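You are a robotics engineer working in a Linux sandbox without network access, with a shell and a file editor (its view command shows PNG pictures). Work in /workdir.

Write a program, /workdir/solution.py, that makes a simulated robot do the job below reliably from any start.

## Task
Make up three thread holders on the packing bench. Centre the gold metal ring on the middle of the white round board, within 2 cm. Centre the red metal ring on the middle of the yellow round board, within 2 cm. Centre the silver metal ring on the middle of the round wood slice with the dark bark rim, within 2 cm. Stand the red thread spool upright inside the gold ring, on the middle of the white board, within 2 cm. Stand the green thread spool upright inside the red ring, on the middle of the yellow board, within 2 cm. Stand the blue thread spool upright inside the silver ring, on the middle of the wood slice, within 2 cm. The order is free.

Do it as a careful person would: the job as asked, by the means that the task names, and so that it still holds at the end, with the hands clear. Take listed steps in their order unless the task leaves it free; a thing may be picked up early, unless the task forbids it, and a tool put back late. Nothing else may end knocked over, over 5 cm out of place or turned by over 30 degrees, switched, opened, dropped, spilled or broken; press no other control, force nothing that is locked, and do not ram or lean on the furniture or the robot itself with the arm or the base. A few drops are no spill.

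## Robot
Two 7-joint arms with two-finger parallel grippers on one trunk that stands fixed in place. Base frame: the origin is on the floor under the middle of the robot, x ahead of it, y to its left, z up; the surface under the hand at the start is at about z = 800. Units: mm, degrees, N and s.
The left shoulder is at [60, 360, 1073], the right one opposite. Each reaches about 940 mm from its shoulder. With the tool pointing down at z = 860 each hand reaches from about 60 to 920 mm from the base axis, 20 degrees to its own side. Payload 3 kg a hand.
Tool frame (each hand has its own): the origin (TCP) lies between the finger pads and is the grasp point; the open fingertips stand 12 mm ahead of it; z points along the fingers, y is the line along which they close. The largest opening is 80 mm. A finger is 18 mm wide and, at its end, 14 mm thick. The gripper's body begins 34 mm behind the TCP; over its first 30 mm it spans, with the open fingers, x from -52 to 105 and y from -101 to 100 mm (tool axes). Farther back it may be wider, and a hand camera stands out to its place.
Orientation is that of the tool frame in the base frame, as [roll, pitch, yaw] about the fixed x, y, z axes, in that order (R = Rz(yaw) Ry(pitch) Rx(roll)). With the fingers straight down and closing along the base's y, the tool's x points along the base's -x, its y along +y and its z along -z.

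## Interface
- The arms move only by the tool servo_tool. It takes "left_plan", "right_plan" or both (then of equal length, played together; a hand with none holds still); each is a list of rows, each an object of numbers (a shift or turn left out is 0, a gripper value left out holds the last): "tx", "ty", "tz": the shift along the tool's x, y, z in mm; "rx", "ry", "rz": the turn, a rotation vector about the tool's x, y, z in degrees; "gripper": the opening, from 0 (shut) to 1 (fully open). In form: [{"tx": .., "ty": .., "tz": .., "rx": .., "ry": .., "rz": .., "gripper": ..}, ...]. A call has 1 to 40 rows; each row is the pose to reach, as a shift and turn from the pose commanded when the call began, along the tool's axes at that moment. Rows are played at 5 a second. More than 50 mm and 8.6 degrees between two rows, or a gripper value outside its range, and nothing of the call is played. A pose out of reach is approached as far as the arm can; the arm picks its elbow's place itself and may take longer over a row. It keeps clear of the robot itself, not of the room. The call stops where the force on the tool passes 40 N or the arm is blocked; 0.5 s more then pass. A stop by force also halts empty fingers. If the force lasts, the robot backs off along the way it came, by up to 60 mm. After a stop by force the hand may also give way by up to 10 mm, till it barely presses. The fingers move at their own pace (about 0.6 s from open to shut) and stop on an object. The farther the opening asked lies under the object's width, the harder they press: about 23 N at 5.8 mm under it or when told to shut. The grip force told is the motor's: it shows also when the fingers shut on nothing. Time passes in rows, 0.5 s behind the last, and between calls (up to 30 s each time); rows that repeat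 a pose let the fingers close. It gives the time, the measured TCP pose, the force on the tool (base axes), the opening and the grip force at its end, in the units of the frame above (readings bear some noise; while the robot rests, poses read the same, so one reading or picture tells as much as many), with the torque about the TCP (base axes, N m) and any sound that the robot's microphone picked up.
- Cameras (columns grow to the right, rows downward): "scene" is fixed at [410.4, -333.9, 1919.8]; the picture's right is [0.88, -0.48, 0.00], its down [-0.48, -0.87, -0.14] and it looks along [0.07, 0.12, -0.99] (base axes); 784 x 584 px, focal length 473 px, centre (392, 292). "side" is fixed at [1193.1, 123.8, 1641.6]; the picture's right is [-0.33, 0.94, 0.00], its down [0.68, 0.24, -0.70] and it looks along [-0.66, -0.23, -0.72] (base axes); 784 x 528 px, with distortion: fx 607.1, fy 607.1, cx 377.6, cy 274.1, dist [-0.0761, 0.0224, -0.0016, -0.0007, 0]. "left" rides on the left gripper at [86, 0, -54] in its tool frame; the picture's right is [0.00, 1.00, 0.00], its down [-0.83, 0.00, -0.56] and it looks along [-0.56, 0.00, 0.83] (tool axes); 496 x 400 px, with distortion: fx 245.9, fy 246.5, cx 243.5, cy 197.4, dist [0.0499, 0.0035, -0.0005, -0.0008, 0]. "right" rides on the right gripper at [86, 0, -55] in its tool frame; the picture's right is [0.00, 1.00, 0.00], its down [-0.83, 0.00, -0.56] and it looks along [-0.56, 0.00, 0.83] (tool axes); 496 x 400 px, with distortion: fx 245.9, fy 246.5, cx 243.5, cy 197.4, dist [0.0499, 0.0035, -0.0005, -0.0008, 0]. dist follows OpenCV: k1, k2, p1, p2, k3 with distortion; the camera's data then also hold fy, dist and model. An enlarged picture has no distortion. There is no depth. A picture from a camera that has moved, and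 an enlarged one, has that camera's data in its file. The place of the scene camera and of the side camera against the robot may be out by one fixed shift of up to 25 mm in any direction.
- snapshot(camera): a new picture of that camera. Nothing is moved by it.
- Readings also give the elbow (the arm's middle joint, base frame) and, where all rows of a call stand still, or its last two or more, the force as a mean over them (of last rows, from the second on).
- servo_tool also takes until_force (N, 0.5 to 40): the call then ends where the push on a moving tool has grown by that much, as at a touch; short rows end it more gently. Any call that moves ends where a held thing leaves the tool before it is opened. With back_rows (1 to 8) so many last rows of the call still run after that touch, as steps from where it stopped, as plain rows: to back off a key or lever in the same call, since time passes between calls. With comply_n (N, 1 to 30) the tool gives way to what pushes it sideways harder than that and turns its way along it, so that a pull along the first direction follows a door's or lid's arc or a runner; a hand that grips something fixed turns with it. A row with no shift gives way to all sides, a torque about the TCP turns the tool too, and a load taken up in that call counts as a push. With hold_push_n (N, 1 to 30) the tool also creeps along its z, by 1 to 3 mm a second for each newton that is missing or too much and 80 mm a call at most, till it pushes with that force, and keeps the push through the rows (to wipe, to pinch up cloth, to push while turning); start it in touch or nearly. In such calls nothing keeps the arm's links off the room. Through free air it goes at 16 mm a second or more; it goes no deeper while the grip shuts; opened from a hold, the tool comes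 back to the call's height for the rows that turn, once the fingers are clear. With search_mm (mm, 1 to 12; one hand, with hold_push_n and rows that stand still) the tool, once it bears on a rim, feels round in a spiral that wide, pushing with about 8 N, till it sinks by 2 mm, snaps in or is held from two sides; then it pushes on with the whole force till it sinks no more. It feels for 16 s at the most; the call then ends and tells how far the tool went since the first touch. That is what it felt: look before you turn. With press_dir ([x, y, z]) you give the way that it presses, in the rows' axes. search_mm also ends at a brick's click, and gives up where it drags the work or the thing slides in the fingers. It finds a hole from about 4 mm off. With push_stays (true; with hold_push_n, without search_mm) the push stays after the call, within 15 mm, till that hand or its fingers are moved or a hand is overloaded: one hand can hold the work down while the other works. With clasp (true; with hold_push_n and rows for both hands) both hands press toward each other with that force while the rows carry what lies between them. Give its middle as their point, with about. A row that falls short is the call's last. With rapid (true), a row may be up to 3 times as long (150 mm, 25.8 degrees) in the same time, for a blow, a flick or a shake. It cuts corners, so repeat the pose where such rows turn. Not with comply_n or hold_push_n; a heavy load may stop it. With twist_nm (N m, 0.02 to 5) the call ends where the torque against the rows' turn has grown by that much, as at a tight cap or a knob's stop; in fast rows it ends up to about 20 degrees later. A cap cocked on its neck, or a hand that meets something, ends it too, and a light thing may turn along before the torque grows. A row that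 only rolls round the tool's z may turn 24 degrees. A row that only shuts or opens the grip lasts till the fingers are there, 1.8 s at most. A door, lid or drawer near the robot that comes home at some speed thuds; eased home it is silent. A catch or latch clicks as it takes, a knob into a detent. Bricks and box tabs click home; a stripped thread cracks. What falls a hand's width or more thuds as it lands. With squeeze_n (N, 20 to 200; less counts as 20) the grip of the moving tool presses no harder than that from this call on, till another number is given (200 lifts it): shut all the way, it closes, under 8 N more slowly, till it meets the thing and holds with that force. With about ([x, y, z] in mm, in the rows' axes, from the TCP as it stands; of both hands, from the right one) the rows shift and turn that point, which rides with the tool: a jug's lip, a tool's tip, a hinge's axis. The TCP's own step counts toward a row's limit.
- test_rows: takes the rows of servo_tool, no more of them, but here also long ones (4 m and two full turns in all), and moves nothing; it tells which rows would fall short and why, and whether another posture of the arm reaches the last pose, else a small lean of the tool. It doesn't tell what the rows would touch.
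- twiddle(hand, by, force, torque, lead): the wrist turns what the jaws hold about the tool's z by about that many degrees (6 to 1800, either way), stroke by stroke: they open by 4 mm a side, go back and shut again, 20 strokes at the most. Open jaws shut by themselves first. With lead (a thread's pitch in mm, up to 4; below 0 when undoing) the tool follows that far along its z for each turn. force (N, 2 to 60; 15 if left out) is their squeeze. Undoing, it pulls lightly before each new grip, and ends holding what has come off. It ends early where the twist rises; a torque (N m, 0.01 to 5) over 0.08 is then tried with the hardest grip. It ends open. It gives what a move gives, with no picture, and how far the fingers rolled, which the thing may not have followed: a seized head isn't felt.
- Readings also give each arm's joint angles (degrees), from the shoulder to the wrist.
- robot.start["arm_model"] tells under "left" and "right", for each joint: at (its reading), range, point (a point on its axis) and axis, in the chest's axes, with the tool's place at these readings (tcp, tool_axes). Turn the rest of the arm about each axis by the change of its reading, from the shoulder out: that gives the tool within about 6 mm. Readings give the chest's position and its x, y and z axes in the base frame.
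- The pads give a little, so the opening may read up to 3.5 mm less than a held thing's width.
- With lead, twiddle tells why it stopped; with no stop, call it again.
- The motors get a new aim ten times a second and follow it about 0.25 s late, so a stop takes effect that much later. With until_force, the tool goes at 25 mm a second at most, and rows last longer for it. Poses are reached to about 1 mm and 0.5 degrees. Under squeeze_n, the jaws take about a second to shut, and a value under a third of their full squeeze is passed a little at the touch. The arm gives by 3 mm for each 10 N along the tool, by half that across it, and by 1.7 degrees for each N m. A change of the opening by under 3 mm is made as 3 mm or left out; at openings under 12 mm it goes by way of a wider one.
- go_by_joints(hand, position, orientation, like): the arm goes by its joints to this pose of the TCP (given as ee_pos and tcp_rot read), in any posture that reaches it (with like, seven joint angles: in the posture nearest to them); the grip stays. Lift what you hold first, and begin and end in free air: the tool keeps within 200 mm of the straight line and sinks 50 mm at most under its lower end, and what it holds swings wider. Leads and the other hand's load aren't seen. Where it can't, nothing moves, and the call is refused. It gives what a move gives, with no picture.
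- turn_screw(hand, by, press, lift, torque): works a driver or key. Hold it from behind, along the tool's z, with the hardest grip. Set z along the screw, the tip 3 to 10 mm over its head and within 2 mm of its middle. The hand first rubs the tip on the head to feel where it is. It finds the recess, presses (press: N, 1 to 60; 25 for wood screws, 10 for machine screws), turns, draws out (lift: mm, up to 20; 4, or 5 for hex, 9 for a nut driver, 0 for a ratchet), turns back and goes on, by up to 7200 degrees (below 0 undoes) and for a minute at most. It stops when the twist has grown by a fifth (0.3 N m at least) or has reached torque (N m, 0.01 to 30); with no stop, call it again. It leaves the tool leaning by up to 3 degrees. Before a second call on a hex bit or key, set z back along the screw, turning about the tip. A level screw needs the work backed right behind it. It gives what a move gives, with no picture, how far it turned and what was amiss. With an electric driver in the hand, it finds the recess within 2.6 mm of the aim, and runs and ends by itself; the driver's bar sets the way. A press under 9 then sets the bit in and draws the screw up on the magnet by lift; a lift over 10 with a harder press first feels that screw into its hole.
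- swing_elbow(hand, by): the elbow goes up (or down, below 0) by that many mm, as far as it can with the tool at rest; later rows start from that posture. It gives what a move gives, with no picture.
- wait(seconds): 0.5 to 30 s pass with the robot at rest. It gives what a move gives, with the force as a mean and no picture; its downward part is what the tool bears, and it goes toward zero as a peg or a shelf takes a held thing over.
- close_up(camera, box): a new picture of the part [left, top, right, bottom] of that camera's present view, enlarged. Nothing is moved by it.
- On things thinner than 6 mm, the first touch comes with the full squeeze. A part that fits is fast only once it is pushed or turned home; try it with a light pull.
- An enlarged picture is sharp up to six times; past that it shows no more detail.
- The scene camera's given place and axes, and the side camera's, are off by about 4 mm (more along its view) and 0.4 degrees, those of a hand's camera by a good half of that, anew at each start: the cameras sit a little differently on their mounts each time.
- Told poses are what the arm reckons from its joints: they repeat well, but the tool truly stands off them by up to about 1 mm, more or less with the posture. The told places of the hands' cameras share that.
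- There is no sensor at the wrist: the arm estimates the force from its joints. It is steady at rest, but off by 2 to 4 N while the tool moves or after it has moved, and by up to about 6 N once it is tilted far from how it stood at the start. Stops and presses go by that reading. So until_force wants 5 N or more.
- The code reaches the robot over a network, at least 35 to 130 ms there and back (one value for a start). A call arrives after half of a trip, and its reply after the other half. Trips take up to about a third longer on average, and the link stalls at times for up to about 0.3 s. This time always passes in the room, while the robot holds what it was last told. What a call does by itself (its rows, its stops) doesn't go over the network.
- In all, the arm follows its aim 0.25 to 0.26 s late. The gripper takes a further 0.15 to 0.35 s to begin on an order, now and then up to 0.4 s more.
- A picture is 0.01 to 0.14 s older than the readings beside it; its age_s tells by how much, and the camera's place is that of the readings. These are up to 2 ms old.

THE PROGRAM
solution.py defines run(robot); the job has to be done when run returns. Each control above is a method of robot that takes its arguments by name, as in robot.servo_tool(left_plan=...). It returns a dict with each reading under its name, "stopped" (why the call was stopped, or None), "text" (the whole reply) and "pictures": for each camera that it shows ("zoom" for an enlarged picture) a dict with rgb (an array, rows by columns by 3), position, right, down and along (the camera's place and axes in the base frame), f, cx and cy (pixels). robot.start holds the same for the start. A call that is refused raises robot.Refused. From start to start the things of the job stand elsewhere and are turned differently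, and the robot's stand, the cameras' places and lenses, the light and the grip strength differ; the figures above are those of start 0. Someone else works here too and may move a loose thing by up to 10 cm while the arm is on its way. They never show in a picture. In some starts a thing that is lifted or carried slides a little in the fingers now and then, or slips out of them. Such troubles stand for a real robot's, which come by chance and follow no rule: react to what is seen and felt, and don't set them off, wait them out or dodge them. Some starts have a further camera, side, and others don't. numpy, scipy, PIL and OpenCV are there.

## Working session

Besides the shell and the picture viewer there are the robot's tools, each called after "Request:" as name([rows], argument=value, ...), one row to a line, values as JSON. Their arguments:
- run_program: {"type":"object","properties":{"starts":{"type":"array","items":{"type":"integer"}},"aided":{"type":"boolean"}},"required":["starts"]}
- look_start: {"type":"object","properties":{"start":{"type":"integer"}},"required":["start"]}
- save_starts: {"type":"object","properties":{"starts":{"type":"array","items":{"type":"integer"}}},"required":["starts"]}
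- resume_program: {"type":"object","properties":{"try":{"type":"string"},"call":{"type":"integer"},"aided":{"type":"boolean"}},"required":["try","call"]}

Start 0 reads:
t: 0.0
left_ee_pos: [619.0, 283.2, 1026.0]
left_tcp_rot: [-180.0, -0.1, -179.9]
left_ft_force: [0.0, 0.0, 0.0]
left_torque: [0.0, 0.0, 0.0]
left_grip_width: 80.0
left_grip_force: 0.0
left_joint angles: [5.8, 5.5, 2.1, 118.6, -0.2, 56.1, 8.0]
left_elbow: [171.1, 346.1, 1380.4]
right_ee_pos: [485.4, -249.2, 1034.7]
right_tcp_rot: [180.0, 0.0, -180.0]
right_ft_force: [0.0, 0.0, 0.0]
right_torque: [0.0, 0.0, 0.0]
right_grip_width: 80.0
right_grip_force: 0.0
right_joint angles: [6.8, -16.2, 7.6, 141.9, 2.6, 54.2, 12.5]
right_elbow: [49.1, -350.0, 1399.0]
chest position: [-0.0, 0.0, 1073.0]
chest axes: [[1.0, 0.0004, 0.0], [-0.0004, 1.0, 0.0], [0.0, 0.0, 1.0]]
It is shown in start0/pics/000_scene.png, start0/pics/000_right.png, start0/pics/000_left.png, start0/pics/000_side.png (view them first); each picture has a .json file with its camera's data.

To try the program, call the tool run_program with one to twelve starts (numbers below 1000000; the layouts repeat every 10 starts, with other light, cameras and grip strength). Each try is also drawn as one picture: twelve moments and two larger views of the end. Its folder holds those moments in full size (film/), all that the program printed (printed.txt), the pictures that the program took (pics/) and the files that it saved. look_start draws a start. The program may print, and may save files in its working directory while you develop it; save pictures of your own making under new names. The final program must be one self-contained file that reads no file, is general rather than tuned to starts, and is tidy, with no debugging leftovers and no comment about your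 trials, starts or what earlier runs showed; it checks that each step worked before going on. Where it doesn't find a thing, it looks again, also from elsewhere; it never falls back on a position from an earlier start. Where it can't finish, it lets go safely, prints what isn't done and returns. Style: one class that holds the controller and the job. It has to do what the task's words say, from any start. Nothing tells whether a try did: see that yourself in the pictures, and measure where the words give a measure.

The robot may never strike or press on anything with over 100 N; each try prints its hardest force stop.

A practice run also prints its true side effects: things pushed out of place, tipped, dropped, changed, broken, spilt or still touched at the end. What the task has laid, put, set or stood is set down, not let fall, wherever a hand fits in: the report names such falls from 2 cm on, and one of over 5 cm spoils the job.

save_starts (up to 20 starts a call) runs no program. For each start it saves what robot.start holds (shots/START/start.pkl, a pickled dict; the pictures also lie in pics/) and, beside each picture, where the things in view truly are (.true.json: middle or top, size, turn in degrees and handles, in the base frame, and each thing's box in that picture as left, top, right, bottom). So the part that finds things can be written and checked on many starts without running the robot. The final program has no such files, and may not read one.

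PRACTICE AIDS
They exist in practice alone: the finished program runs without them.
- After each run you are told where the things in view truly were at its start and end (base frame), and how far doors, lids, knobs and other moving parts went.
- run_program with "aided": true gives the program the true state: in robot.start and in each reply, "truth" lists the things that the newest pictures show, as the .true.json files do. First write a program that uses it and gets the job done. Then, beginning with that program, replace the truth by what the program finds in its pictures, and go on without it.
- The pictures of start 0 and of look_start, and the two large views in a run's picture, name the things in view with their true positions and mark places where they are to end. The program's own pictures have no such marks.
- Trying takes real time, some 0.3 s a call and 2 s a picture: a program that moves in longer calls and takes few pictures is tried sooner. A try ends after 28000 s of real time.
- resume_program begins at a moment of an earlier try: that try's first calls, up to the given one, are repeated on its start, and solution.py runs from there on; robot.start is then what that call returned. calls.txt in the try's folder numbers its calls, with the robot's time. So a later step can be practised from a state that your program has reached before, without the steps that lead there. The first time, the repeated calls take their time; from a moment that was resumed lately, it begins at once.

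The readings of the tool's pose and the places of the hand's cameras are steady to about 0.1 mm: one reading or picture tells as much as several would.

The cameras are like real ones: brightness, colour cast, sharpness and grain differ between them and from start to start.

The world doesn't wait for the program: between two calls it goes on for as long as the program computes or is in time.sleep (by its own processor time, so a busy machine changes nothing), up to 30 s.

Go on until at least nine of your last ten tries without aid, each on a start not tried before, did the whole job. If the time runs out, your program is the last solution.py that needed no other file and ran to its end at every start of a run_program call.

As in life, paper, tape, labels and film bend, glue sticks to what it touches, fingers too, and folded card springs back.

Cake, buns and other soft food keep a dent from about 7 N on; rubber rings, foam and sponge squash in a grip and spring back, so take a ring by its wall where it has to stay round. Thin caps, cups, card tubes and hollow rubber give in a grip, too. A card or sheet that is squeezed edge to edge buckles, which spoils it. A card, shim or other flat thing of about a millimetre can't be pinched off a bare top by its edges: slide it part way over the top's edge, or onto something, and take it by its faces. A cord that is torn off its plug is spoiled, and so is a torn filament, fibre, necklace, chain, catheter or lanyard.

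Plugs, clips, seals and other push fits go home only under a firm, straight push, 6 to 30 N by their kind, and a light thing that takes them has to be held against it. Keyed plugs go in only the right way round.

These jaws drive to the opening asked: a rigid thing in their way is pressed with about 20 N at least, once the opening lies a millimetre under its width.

```bash
cd /workdir; ls -laR . | head -60; cat start0/pics/*.json; nproc; free -g; python3 -c "import cv2, scipy, numpy, sys; print(cv2.__version__, scipy.__version__, numpy.__version__, sys.version)"
```

```text
.:
total 16
drwxr-xr-x  4 agent agent 4096 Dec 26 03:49 .
drwxr-xr-x 22 root  root  4096 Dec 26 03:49 ..
drwxr-xr-x  2 agent agent 4096 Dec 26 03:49 pics
drwxr-xr-x  3 agent agent 4096 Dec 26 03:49 start0

./pics:
total 8
drwxr-xr-x 2 agent agent 4096 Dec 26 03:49 .
drwxr-xr-x 4 agent agent 4096 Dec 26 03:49 ..

./start0:
total 12
drwxr-xr-x 3 agent agent 4096 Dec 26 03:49 .
drwxr-xr-x 4 agent agent 4096 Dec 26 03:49 ..
drwxr-xr-x 2 agent agent 4096 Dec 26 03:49 pics

./start0/pics:
total 1924
drwxr-xr-x 2 agent agent   4096 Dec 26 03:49 .
drwxr-xr-x 3 agent agent   4096 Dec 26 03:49 ..
-rw-r--r-- 1 agent agent    272 Jan  1  1970 000_left.json
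-rw-r--r-- 1 agent agent 308569 Jan  1  1970 000_left.png
-rw-r--r-- 1 agent agent    272 Jan  1  1970 000_right.json
-rw-r--r-- 1 agent agent 249005 Jan  1  1970 000_right.png
-rw-r--r-- 1 agent agent    197 Jan  1  1970 000_scene.json
-rw-r--r-- 1 agent agent 720185 Jan  1  1970 000_scene.png
-rw-r--r-- 1 agent agent    277 Jan  1  1970 000_side.json
-rw-r--r-- 1 agent agent 661988 Jan  1  1970 000_side.png
{"position": [533.4, 282.4, 1080.8], "right": [-0.0014, 1.0, 0.0006], "down": [0.8275, 0.0009, 0.5615], "along": [0.5615, 0.0013, -0.8275], "f": 245.9, "cx": 243.5, "cy": 197.4, "fy": 246.5, "dist": [0.0499, 0.0035, -0.0005, -0.0008, 0], "model": "radial", "age_s": 0.034}{"position": [398.9, -250.1, 1089.6], "right": [-0.0008, 1.0, 0.0004], "down": [0.8266, 0.0005, 0.5628], "along": [0.5628, 0.0007, -0.8266], "f": 245.9, "cx": 243.5, "cy": 197.4, "fy": 246.5, "dist": [0.0499, 0.0035, -0.0005, -0.0008, 0], "model": "radial", "age_s": 0.02}{"position": [410.4, -333.9, 1919.8], "right": [0.8771, -0.4804, 0.0], "down": [-0.4755, -0.8682, -0.1418], "along": [0.0681, 0.1244, -0.9899], "f": 473.3, "cx": 392.0, "cy": 292.0, "age_s": 0.035}{"position": [1193.1, 123.8, 1641.6], "right": [-0.3319, 0.9433, 0.0], "down": [0.6759, 0.2378, -0.6976], "along": [-0.6581, -0.2315, -0.7165], "f": 607.1, "cx": 377.6, "cy": 274.1, "fy": 607.1, "dist": [-0.0761, 0.0224, -0.0016, -0.0007, 0], "model": "radial", "age_s": 0.014}2
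               total        used        free      shared  buff/cache   available
Mem:               3           0           3           0           0           3
Swap:              0           0           0
4.12.0 1.16.1 2.3.5 3.13.15 (main, Aug  5 2026, 12:25:43) [GCC 15.3.0]
```

View /workdir/start0/pics/000_scene.png

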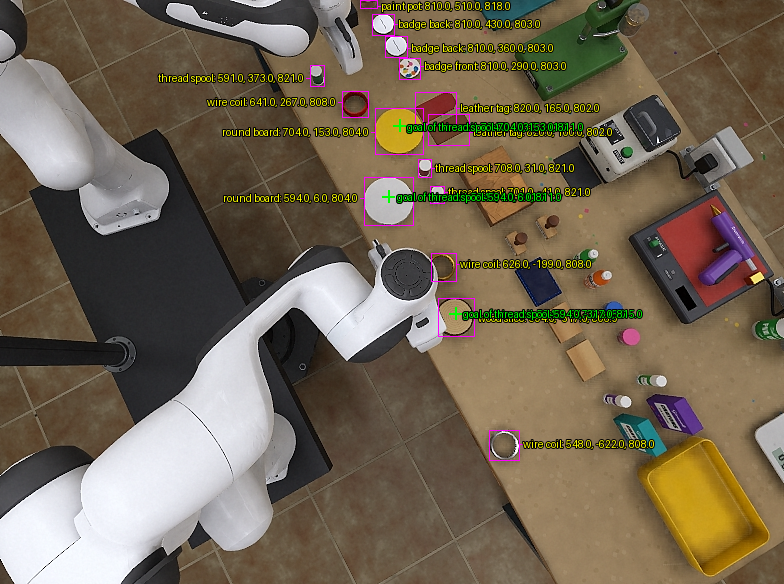

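View /workdir/start0/pics/000_side.png

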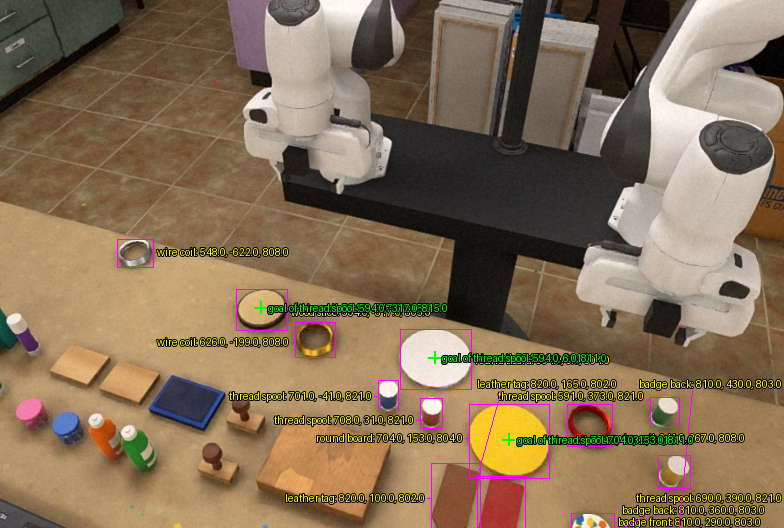

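View /workdir/start0/pics/000_left.png

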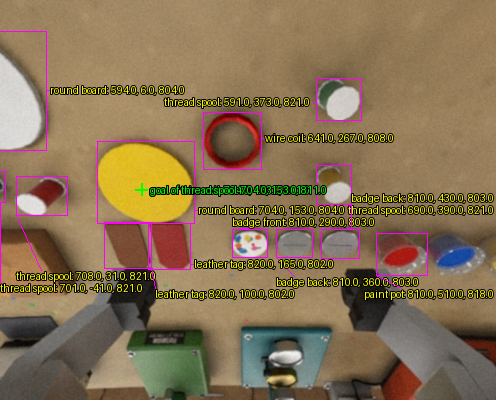

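View /workdir/start0/pics/000_right.png

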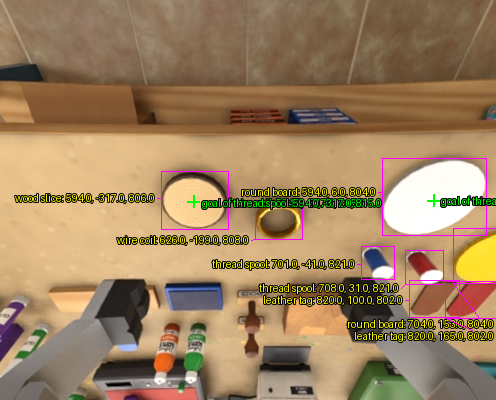

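Request:
save_starts(starts=[0,1,2,3,4,5,6,7,8,9,10,11,12,13,14,15,16,17,18,19])

```text
shots/0: start.pkl, pics/000_scene.true.json, pics/000_right.true.json, pics/000_left.true.json, pics/000_side.true.json
shots/1: start.pkl, pics/000_scene.true.json, pics/000_right.true.json, pics/000_left.true.json, pics/000_side.true.json
shots/2: start.pkl, pics/000_scene.true.json, pics/000_right.true.json, pics/000_left.true.json, pics/000_side.true.json
shots/3: start.pkl, pics/000_scene.true.json, pics/000_right.true.json, pics/000_left.true.json, pics/000_side.true.json
shots/4: start.pkl, pics/000_scene.true.json, pics/000_right.true.json, pics/000_left.true.json, pics/000_side.true.json
shots/5: start.pkl, pics/000_scene.true.json, pics/000_right.true.json, pics/000_left.true.json, pics/000_side.true.json
shots/6: start.pkl, pics/000_scene.true.json, pics/000_right.true.json, pics/000_left.true.json, pics/000_side.true.json
shots/7: start.pkl, pics/000_scene.true.json, pics/000_right.true.json, pics/000_left.true.json, pics/000_side.true.json
shots/8: start.pkl, pics/000_scene.true.json, pics/000_right.true.json, pics/000_left.true.json, pics/000_side.true.json
shots/9: start.pkl, pics/000_scene.true.json, pics/000_right.true.json, pics/000_left.true.json, pics/000_side.true.json
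shots/10: start.pkl, pics/000_scene.true.json, pics/000_right.true.json, pics/000_left.true.json, pics/000_side.true.json
shots/11: start.pkl, pics/000_scene.true.json, pics/000_right.true.json, pics/000_left.true.json, pics/000_side.true.json
shots/12: start.pkl, pics/000_scene.true.json, pics/000_right.true.json, pics/000_left.true.json, pics/000_side.true.json
shots/13: start.pkl, pics/000_scene.true.json, pics/000_right.true.json, pics/000_left.true.json, pics/000_side.true.json
shots/14: start.pkl, pics/000_scene.true.json, pics/000_right.true.json, pics/000_left.true.json, pics/000_side.true.json
shots/15: start.pkl, pics/000_scene.true.json, pics/000_right.true.json, pics/000_left.true.json, pics/000_side.true.json
shots/16: start.pkl, pics/000_scene.true.json, pics/000_right.true.json, pics/000_left.true.json, pics/000_side.true.json
shots/17: start.pkl, pics/000_scene.true.json, pics/000_right.true.json, pics/000_left.true.json, pics/000_side.true.json
shots/18: start.pkl, pics/000_scene.true.json, pics/000_right.true.json, pics/000_left.true.json, pics/000_side.true.json
shots/19: start.pkl, pics/000_scene.true.json, pics/000_right.true.json, pics/000_left.true.json, pics/000_side.true.json
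```

```bash
cd /workdir; ls shots/0 shots/0/pics shots/1/pics; cat shots/0/pics/000_scene.true.json; echo; python3 -c "
import pickle
d=pickle.load(open('shots/0/start.pkl','rb'))
for k,v in d.items():
    if k=='pictures':
        for c,p in v.items(): print(c,{a:(b if a!='rgb' else b.shape) for a,b in p.items()})
    else: print(k,repr(v))
"
```

```text
shots/0:
pics
start.pkl

shots/0/pics:
000_left.json
000_left.png
000_left.true.json
000_right.json
000_right.png
000_right.true.json
000_scene.json
000_scene.png
000_scene.true.json
000_side.json
000_side.png
000_side.true.json

shots/1/pics:
000_left.json
000_left.png
000_left.true.json
000_right.json
000_right.png
000_right.true.json
000_scene.json
000_scene.png
000_scene.true.json
000_side.json
000_side.png
000_side.true.json
{"time_s": 0.0, "things": [{"name": "wire coil", "centre": [626.0, -199.0, 808.0], "size": [66.0, 63.0, 16.0], "yaw": -113.0, "tilt": 0, "foot_top_z": [800.0, 816.0], "box": [431, 253, 456, 281]}, {"name": "round board", "centre": [594.0, 6.0, 804.0], "size": [120.0, 120.0, 8.0], "yaw": 172.0, "tilt": 0, "foot_top_z": [800.0, 808.0], "box": [364, 177, 413, 225]}, {"name": "wire coil", "centre": [641.0, 267.0, 808.0], "size": [66.0, 63.0, 16.0], "yaw": 169.0, "tilt": 0, "foot_top_z": [800.0, 816.0], "box": [342, 91, 368, 117]}, {"name": "round board", "centre": [704.0, 153.0, 804.0], "size": [120.0, 120.0, 8.0], "yaw": 89.0, "tilt": 0, "foot_top_z": [800.0, 808.0], "box": [375, 108, 423, 154]}, {"name": "wire coil", "centre": [548.0, -622.0, 808.0], "size": [66.0, 63.0, 16.0], "yaw": 71.0, "tilt": 0, "foot_top_z": [800.0, 816.0], "box": [489, 430, 519, 460]}, {"name": "wood slice", "centre": [594.0, -317.0, 806.0], "size": [90.0, 90.0, 12.0], "yaw": 88.0, "tilt": 0, "foot_top_z": [800.0, 812.0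], "box": [438, 298, 474, 336]}, {"name": "thread spool", "centre": [708.0, 31.0, 821.0], "size": [30.0, 29.0, 42.0], "yaw": -134.0, "tilt": 0, "foot_top_z": [800.0, 842.0], "box": [418, 159, 431, 177]}, {"name": "thread spool", "centre": [591.0, 373.0, 821.0], "size": [30.0, 29.0, 42.0], "yaw": 69.0, "tilt": 0, "foot_top_z": [800.0, 842.0], "box": [310, 65, 324, 86]}, {"name": "thread spool", "centre": [701.0, -41.0, 821.0], "size": [30.0, 29.0, 42.0], "yaw": 109.0, "tilt": 0, "foot_top_z": [800.0, 842.0], "box": [430, 186, 444, 203]}, {"name": "thread spool", "centre": [690.0, 390.0, 821.0], "size": [30.0, 29.0, 42.0], "yaw": 90.0, "tilt": 0, "foot_top_z": [800.0, 842.0]}, {"name": "badge front", "centre": [810.0, 290.0, 803.0], "size": [56.0, 56.0, 6.0], "yaw": 90.0, "tilt": 0, "foot_top_z": [800.0, 806.0], "box": [399, 58, 420, 79]}, {"name": "badge back", "centre": [810.0, 360.0, 803.0], "size": [56.0, 56.0, 6.0], "yaw": 90.0, "tilt": 0, "foot_top_z": [800.0, 806.0], "box": [385, 36, 407, 57]}, {"name": "leather tag", "centre": [820.0, 165.0, 802.0], "size": [50.0, 100.0, 4.0], "yaw": -90.0, "tilt": 0, "foot_top_z": [800.0, 804.0], "box": [415, 92, 456, 124]}, {"name": "badge back", "centre": [810.0, 430.0, 803.0], "size": [56.0, 56.0, 6.0], "yaw": 90.0, "tilt": 0, "foot_top_z": [800.0, 806.0], "box": [372, 14, 394, 35]}, {"name": "leather tag", "centre": [820.0, 100.0, 802.0], "size": [50.0, 100.0, 4.0], "yaw": -90.0, "tilt": 0, "foot_top_z": [800.0, 804.0], "box": [428, 114, 469, 145]}, {"name": "paint pot", "centre": [810.0, 510.0, 818.0], "size": [60.0, 58.0, 36.0], "yaw": 90.0, "tilt": 0, "foot_top_z": [800.0, 836.0], "box": [360, 0, 377, 8]}]}
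stopped None
text 't: 0.0\nleft_ee_pos: [619.0, 283.2, 1026.0]\nleft_tcp_rot: [-180.0, -0.1, -179.9]\nleft_ft_force: [0.0, 0.0, 0.0]\nleft_torque: [0.0, 0.0, 0.0]\nleft_grip_width: 80.0\nleft_grip_force: 0.0\nleft_joint angles: [5.8, 5.5, 2.1, 118.6, -0.2, 56.1, 8.0]\nleft_elbow: [171.1, 346.1, 1380.4]\nright_ee_pos: [485.4, -249.2, 1034.7]\nright_tcp_rot: [180.0, 0.0, -180.0]\nright_ft_force: [0.0, 0.0, 0.0]\nright_torque: [0.0, 0.0, 0.0]\nright_grip_width: 80.0\nright_grip_force: 0.0\nright_joint angles: [6.8, -16.2, 7.6, 141.9, 2.6, 54.2, 12.5]\nright_elbow: [49.1, -350.0, 1399.0]\nchest position: [-0.0, 0.0, 1073.0]\nchest axes: [[1.0, 0.0004, 0.0], [-0.0004, 1.0, 0.0], [0.0, 0.0, 1.0]]'
t 0.0
left_ee_pos [619.0, 283.2, 1026.0]
left_tcp_rot [-180.0, -0.1, -179.9]
left_ft_force [0.0, 0.0, 0.0]
left_torque [0.0, 0.0, 0.0]
left_grip_width 80.0
left_grip_force 0.0
left_joint angles [5.8, 5.5, 2.1, 118.6, -0.2, 56.1, 8.0]
left_elbow [171.1, 346.1, 1380.4]
right_ee_pos [485.4, -249.2, 1034.7]
right_tcp_rot [180.0, 0.0, -180.0]
right_ft_force [0.0, 0.0, 0.0]
right_torque [0.0, 0.0, 0.0]
right_grip_width 80.0
right_grip_force 0.0
right_joint angles [6.8, -16.2, 7.6, 141.9, 2.6, 54.2, 12.5]
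right_elbow [49.1, -350.0, 1399.0]
chest position [-0.0, 0.0, 1073.0]
chest axes [[1.0, 0.0004, 0.0], [-0.0004, 1.0, 0.0], [0.0, 0.0, 1.0]]
scene {'position': array([ 410.4, -333.9, 1919.8]), 'right': array([ 0.8771, -0.4804,  0.    ]), 'down': array([-0.4755, -0.8682, -0.1418]), 'along': array([ 0.0681,  0.1244, -0.9899]), 'f': 473.3, 'cx': 392.0, 'cy': 292.0, 'age_s': 0.035, 'rgb': (584, 784, 3)}
right {'position': array([ 398.9, -250.1, 1089.6]), 'right': array([-8.e-04,  1.e+00,  4.e-04]), 'down': array([8.266e-01, 5.000e-04, 5.628e-01]), 'along': array([ 5.628e-01,  7.000e-04, -8.266e-01]), 'f': 245.9, 'cx': 243.5, 'cy': 197.4, 'fy': 246.5, 'dist': array([ 0.0499,  0.0035, -0.0005, -0.0008,  0.    ]), 'model': 'radial', 'age_s': 0.02, 'rgb': (400, 496, 3)}
left {'position': array([ 533.4,  282.4, 1080.8]), 'right': array([-1.4e-03,  1.0e+00,  6.0e-04]), 'down': array([0.8275, 0.0009, 0.5615]), 'along': array([ 0.5615,  0.0013, -0.8275]), 'f': 245.9, 'cx': 243.5, 'cy': 197.4, 'fy': 246.5, 'dist': array([ 0.0499,  0.0035, -0.0005, -0.0008,  0.    ]), 'model': 'radial', 'age_s': 0.034, 'rgb': (400, 496, 3)}
side {'position': array([1193.1,  123.8, 1641.6]), 'right': array([-0.3319,  0.9433,  0.    ]), 'down': array([ 0.6759,  0.2378, -0.6976]), 'along': array([-0.6581, -0.2315, -0.7165]), 'f': 607.1, 'cx': 377.6, 'cy': 274.1, 'fy': 607.1, 'dist': array([-0.0761,  0.0224, -0.0016, -0.0007,  0.    ]), 'model': 'radial', 'age_s': 0.014, 'rgb': (528, 784, 3)}
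arm_model {'left': {'at': [5.76, 5.46, 2.11, 118.56, -0.24, 56.06, 8.04], 'range': [[-164.0, 164.0], [-99.0, 99.0], [-164.0, 164.0], [6.0, 174.0], [-164.0, 164.0], [-33.0, 179.0], [-209.0, 119.0]], 'point': [[60.0, 360.0, 0.0], [60.0, 360.0, 0.0], [89.9, 357.0, 314.6], [171.3, 345.7, 306.7], [532.2, 295.3, 160.3], [532.2, 295.3, 160.3], [619.2, 283.1, 53.2]], 'axis': [[0.0, 0.0, -1.0], [0.1004, 0.9949, 0.0], [-0.0947, 0.0096, -0.9955], [0.1368, 0.9906, -0.0035], [-0.8208, 0.1154, 0.5594], [0.1392, 0.9903, 0.0], [0.0012, -0.0002, 1.0]], 'slides': [False, False, False, False, False, False, False], 'tcp': [619.1, 283.1, -46.8], 'tool_axes': [[-1.0, -0.0007, 0.0012], [-0.0007, 1.0, 0.0002], [-0.0012, 0.0002, -1.0]]}, 'right': {'at': [6.78, -16.21, 7.58, 141.87, 2.61, 54.22, 12.52], 'range': [[-164.0, 164.0], [-99.0, 99.0], [-164.0, 164.0], [6.0, 174.0], [-164.0, 164.0], [-33.0, 179.0], [-209.0, 119.0]], 'point': [[60.0, -360.0, 0.0], [60.0, -360.0, 0.0], [-27.6, -370.4, 303.4], [49.1, -350.3, 326.3], [399.5, -268.6, 168.7], [399.5, -268.6, 168.7], [485.4, -249.5, 61.7]], 'axis': [[0.0, 0.0, 1.0], [-0.118, 0.993, 0.0], [-0.2772, -0.0329, 0.9603], [-0.2427, 0.9694, -0.0368], [0.7921, 0.1761, -0.5845], [-0.2169, 0.9762, 0.0002], [0.0002, 0.0002, -1.0]], 'slides': [False, False, False, False, False, False, False], 'tcp': [485.4, -249.5, -38.3], 'tool_axes': [[-1.0, -0.0001, -0.0002], [-0.0001, 1.0, 0.0002], [0.0002, 0.0002, -1.0]]}}
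```

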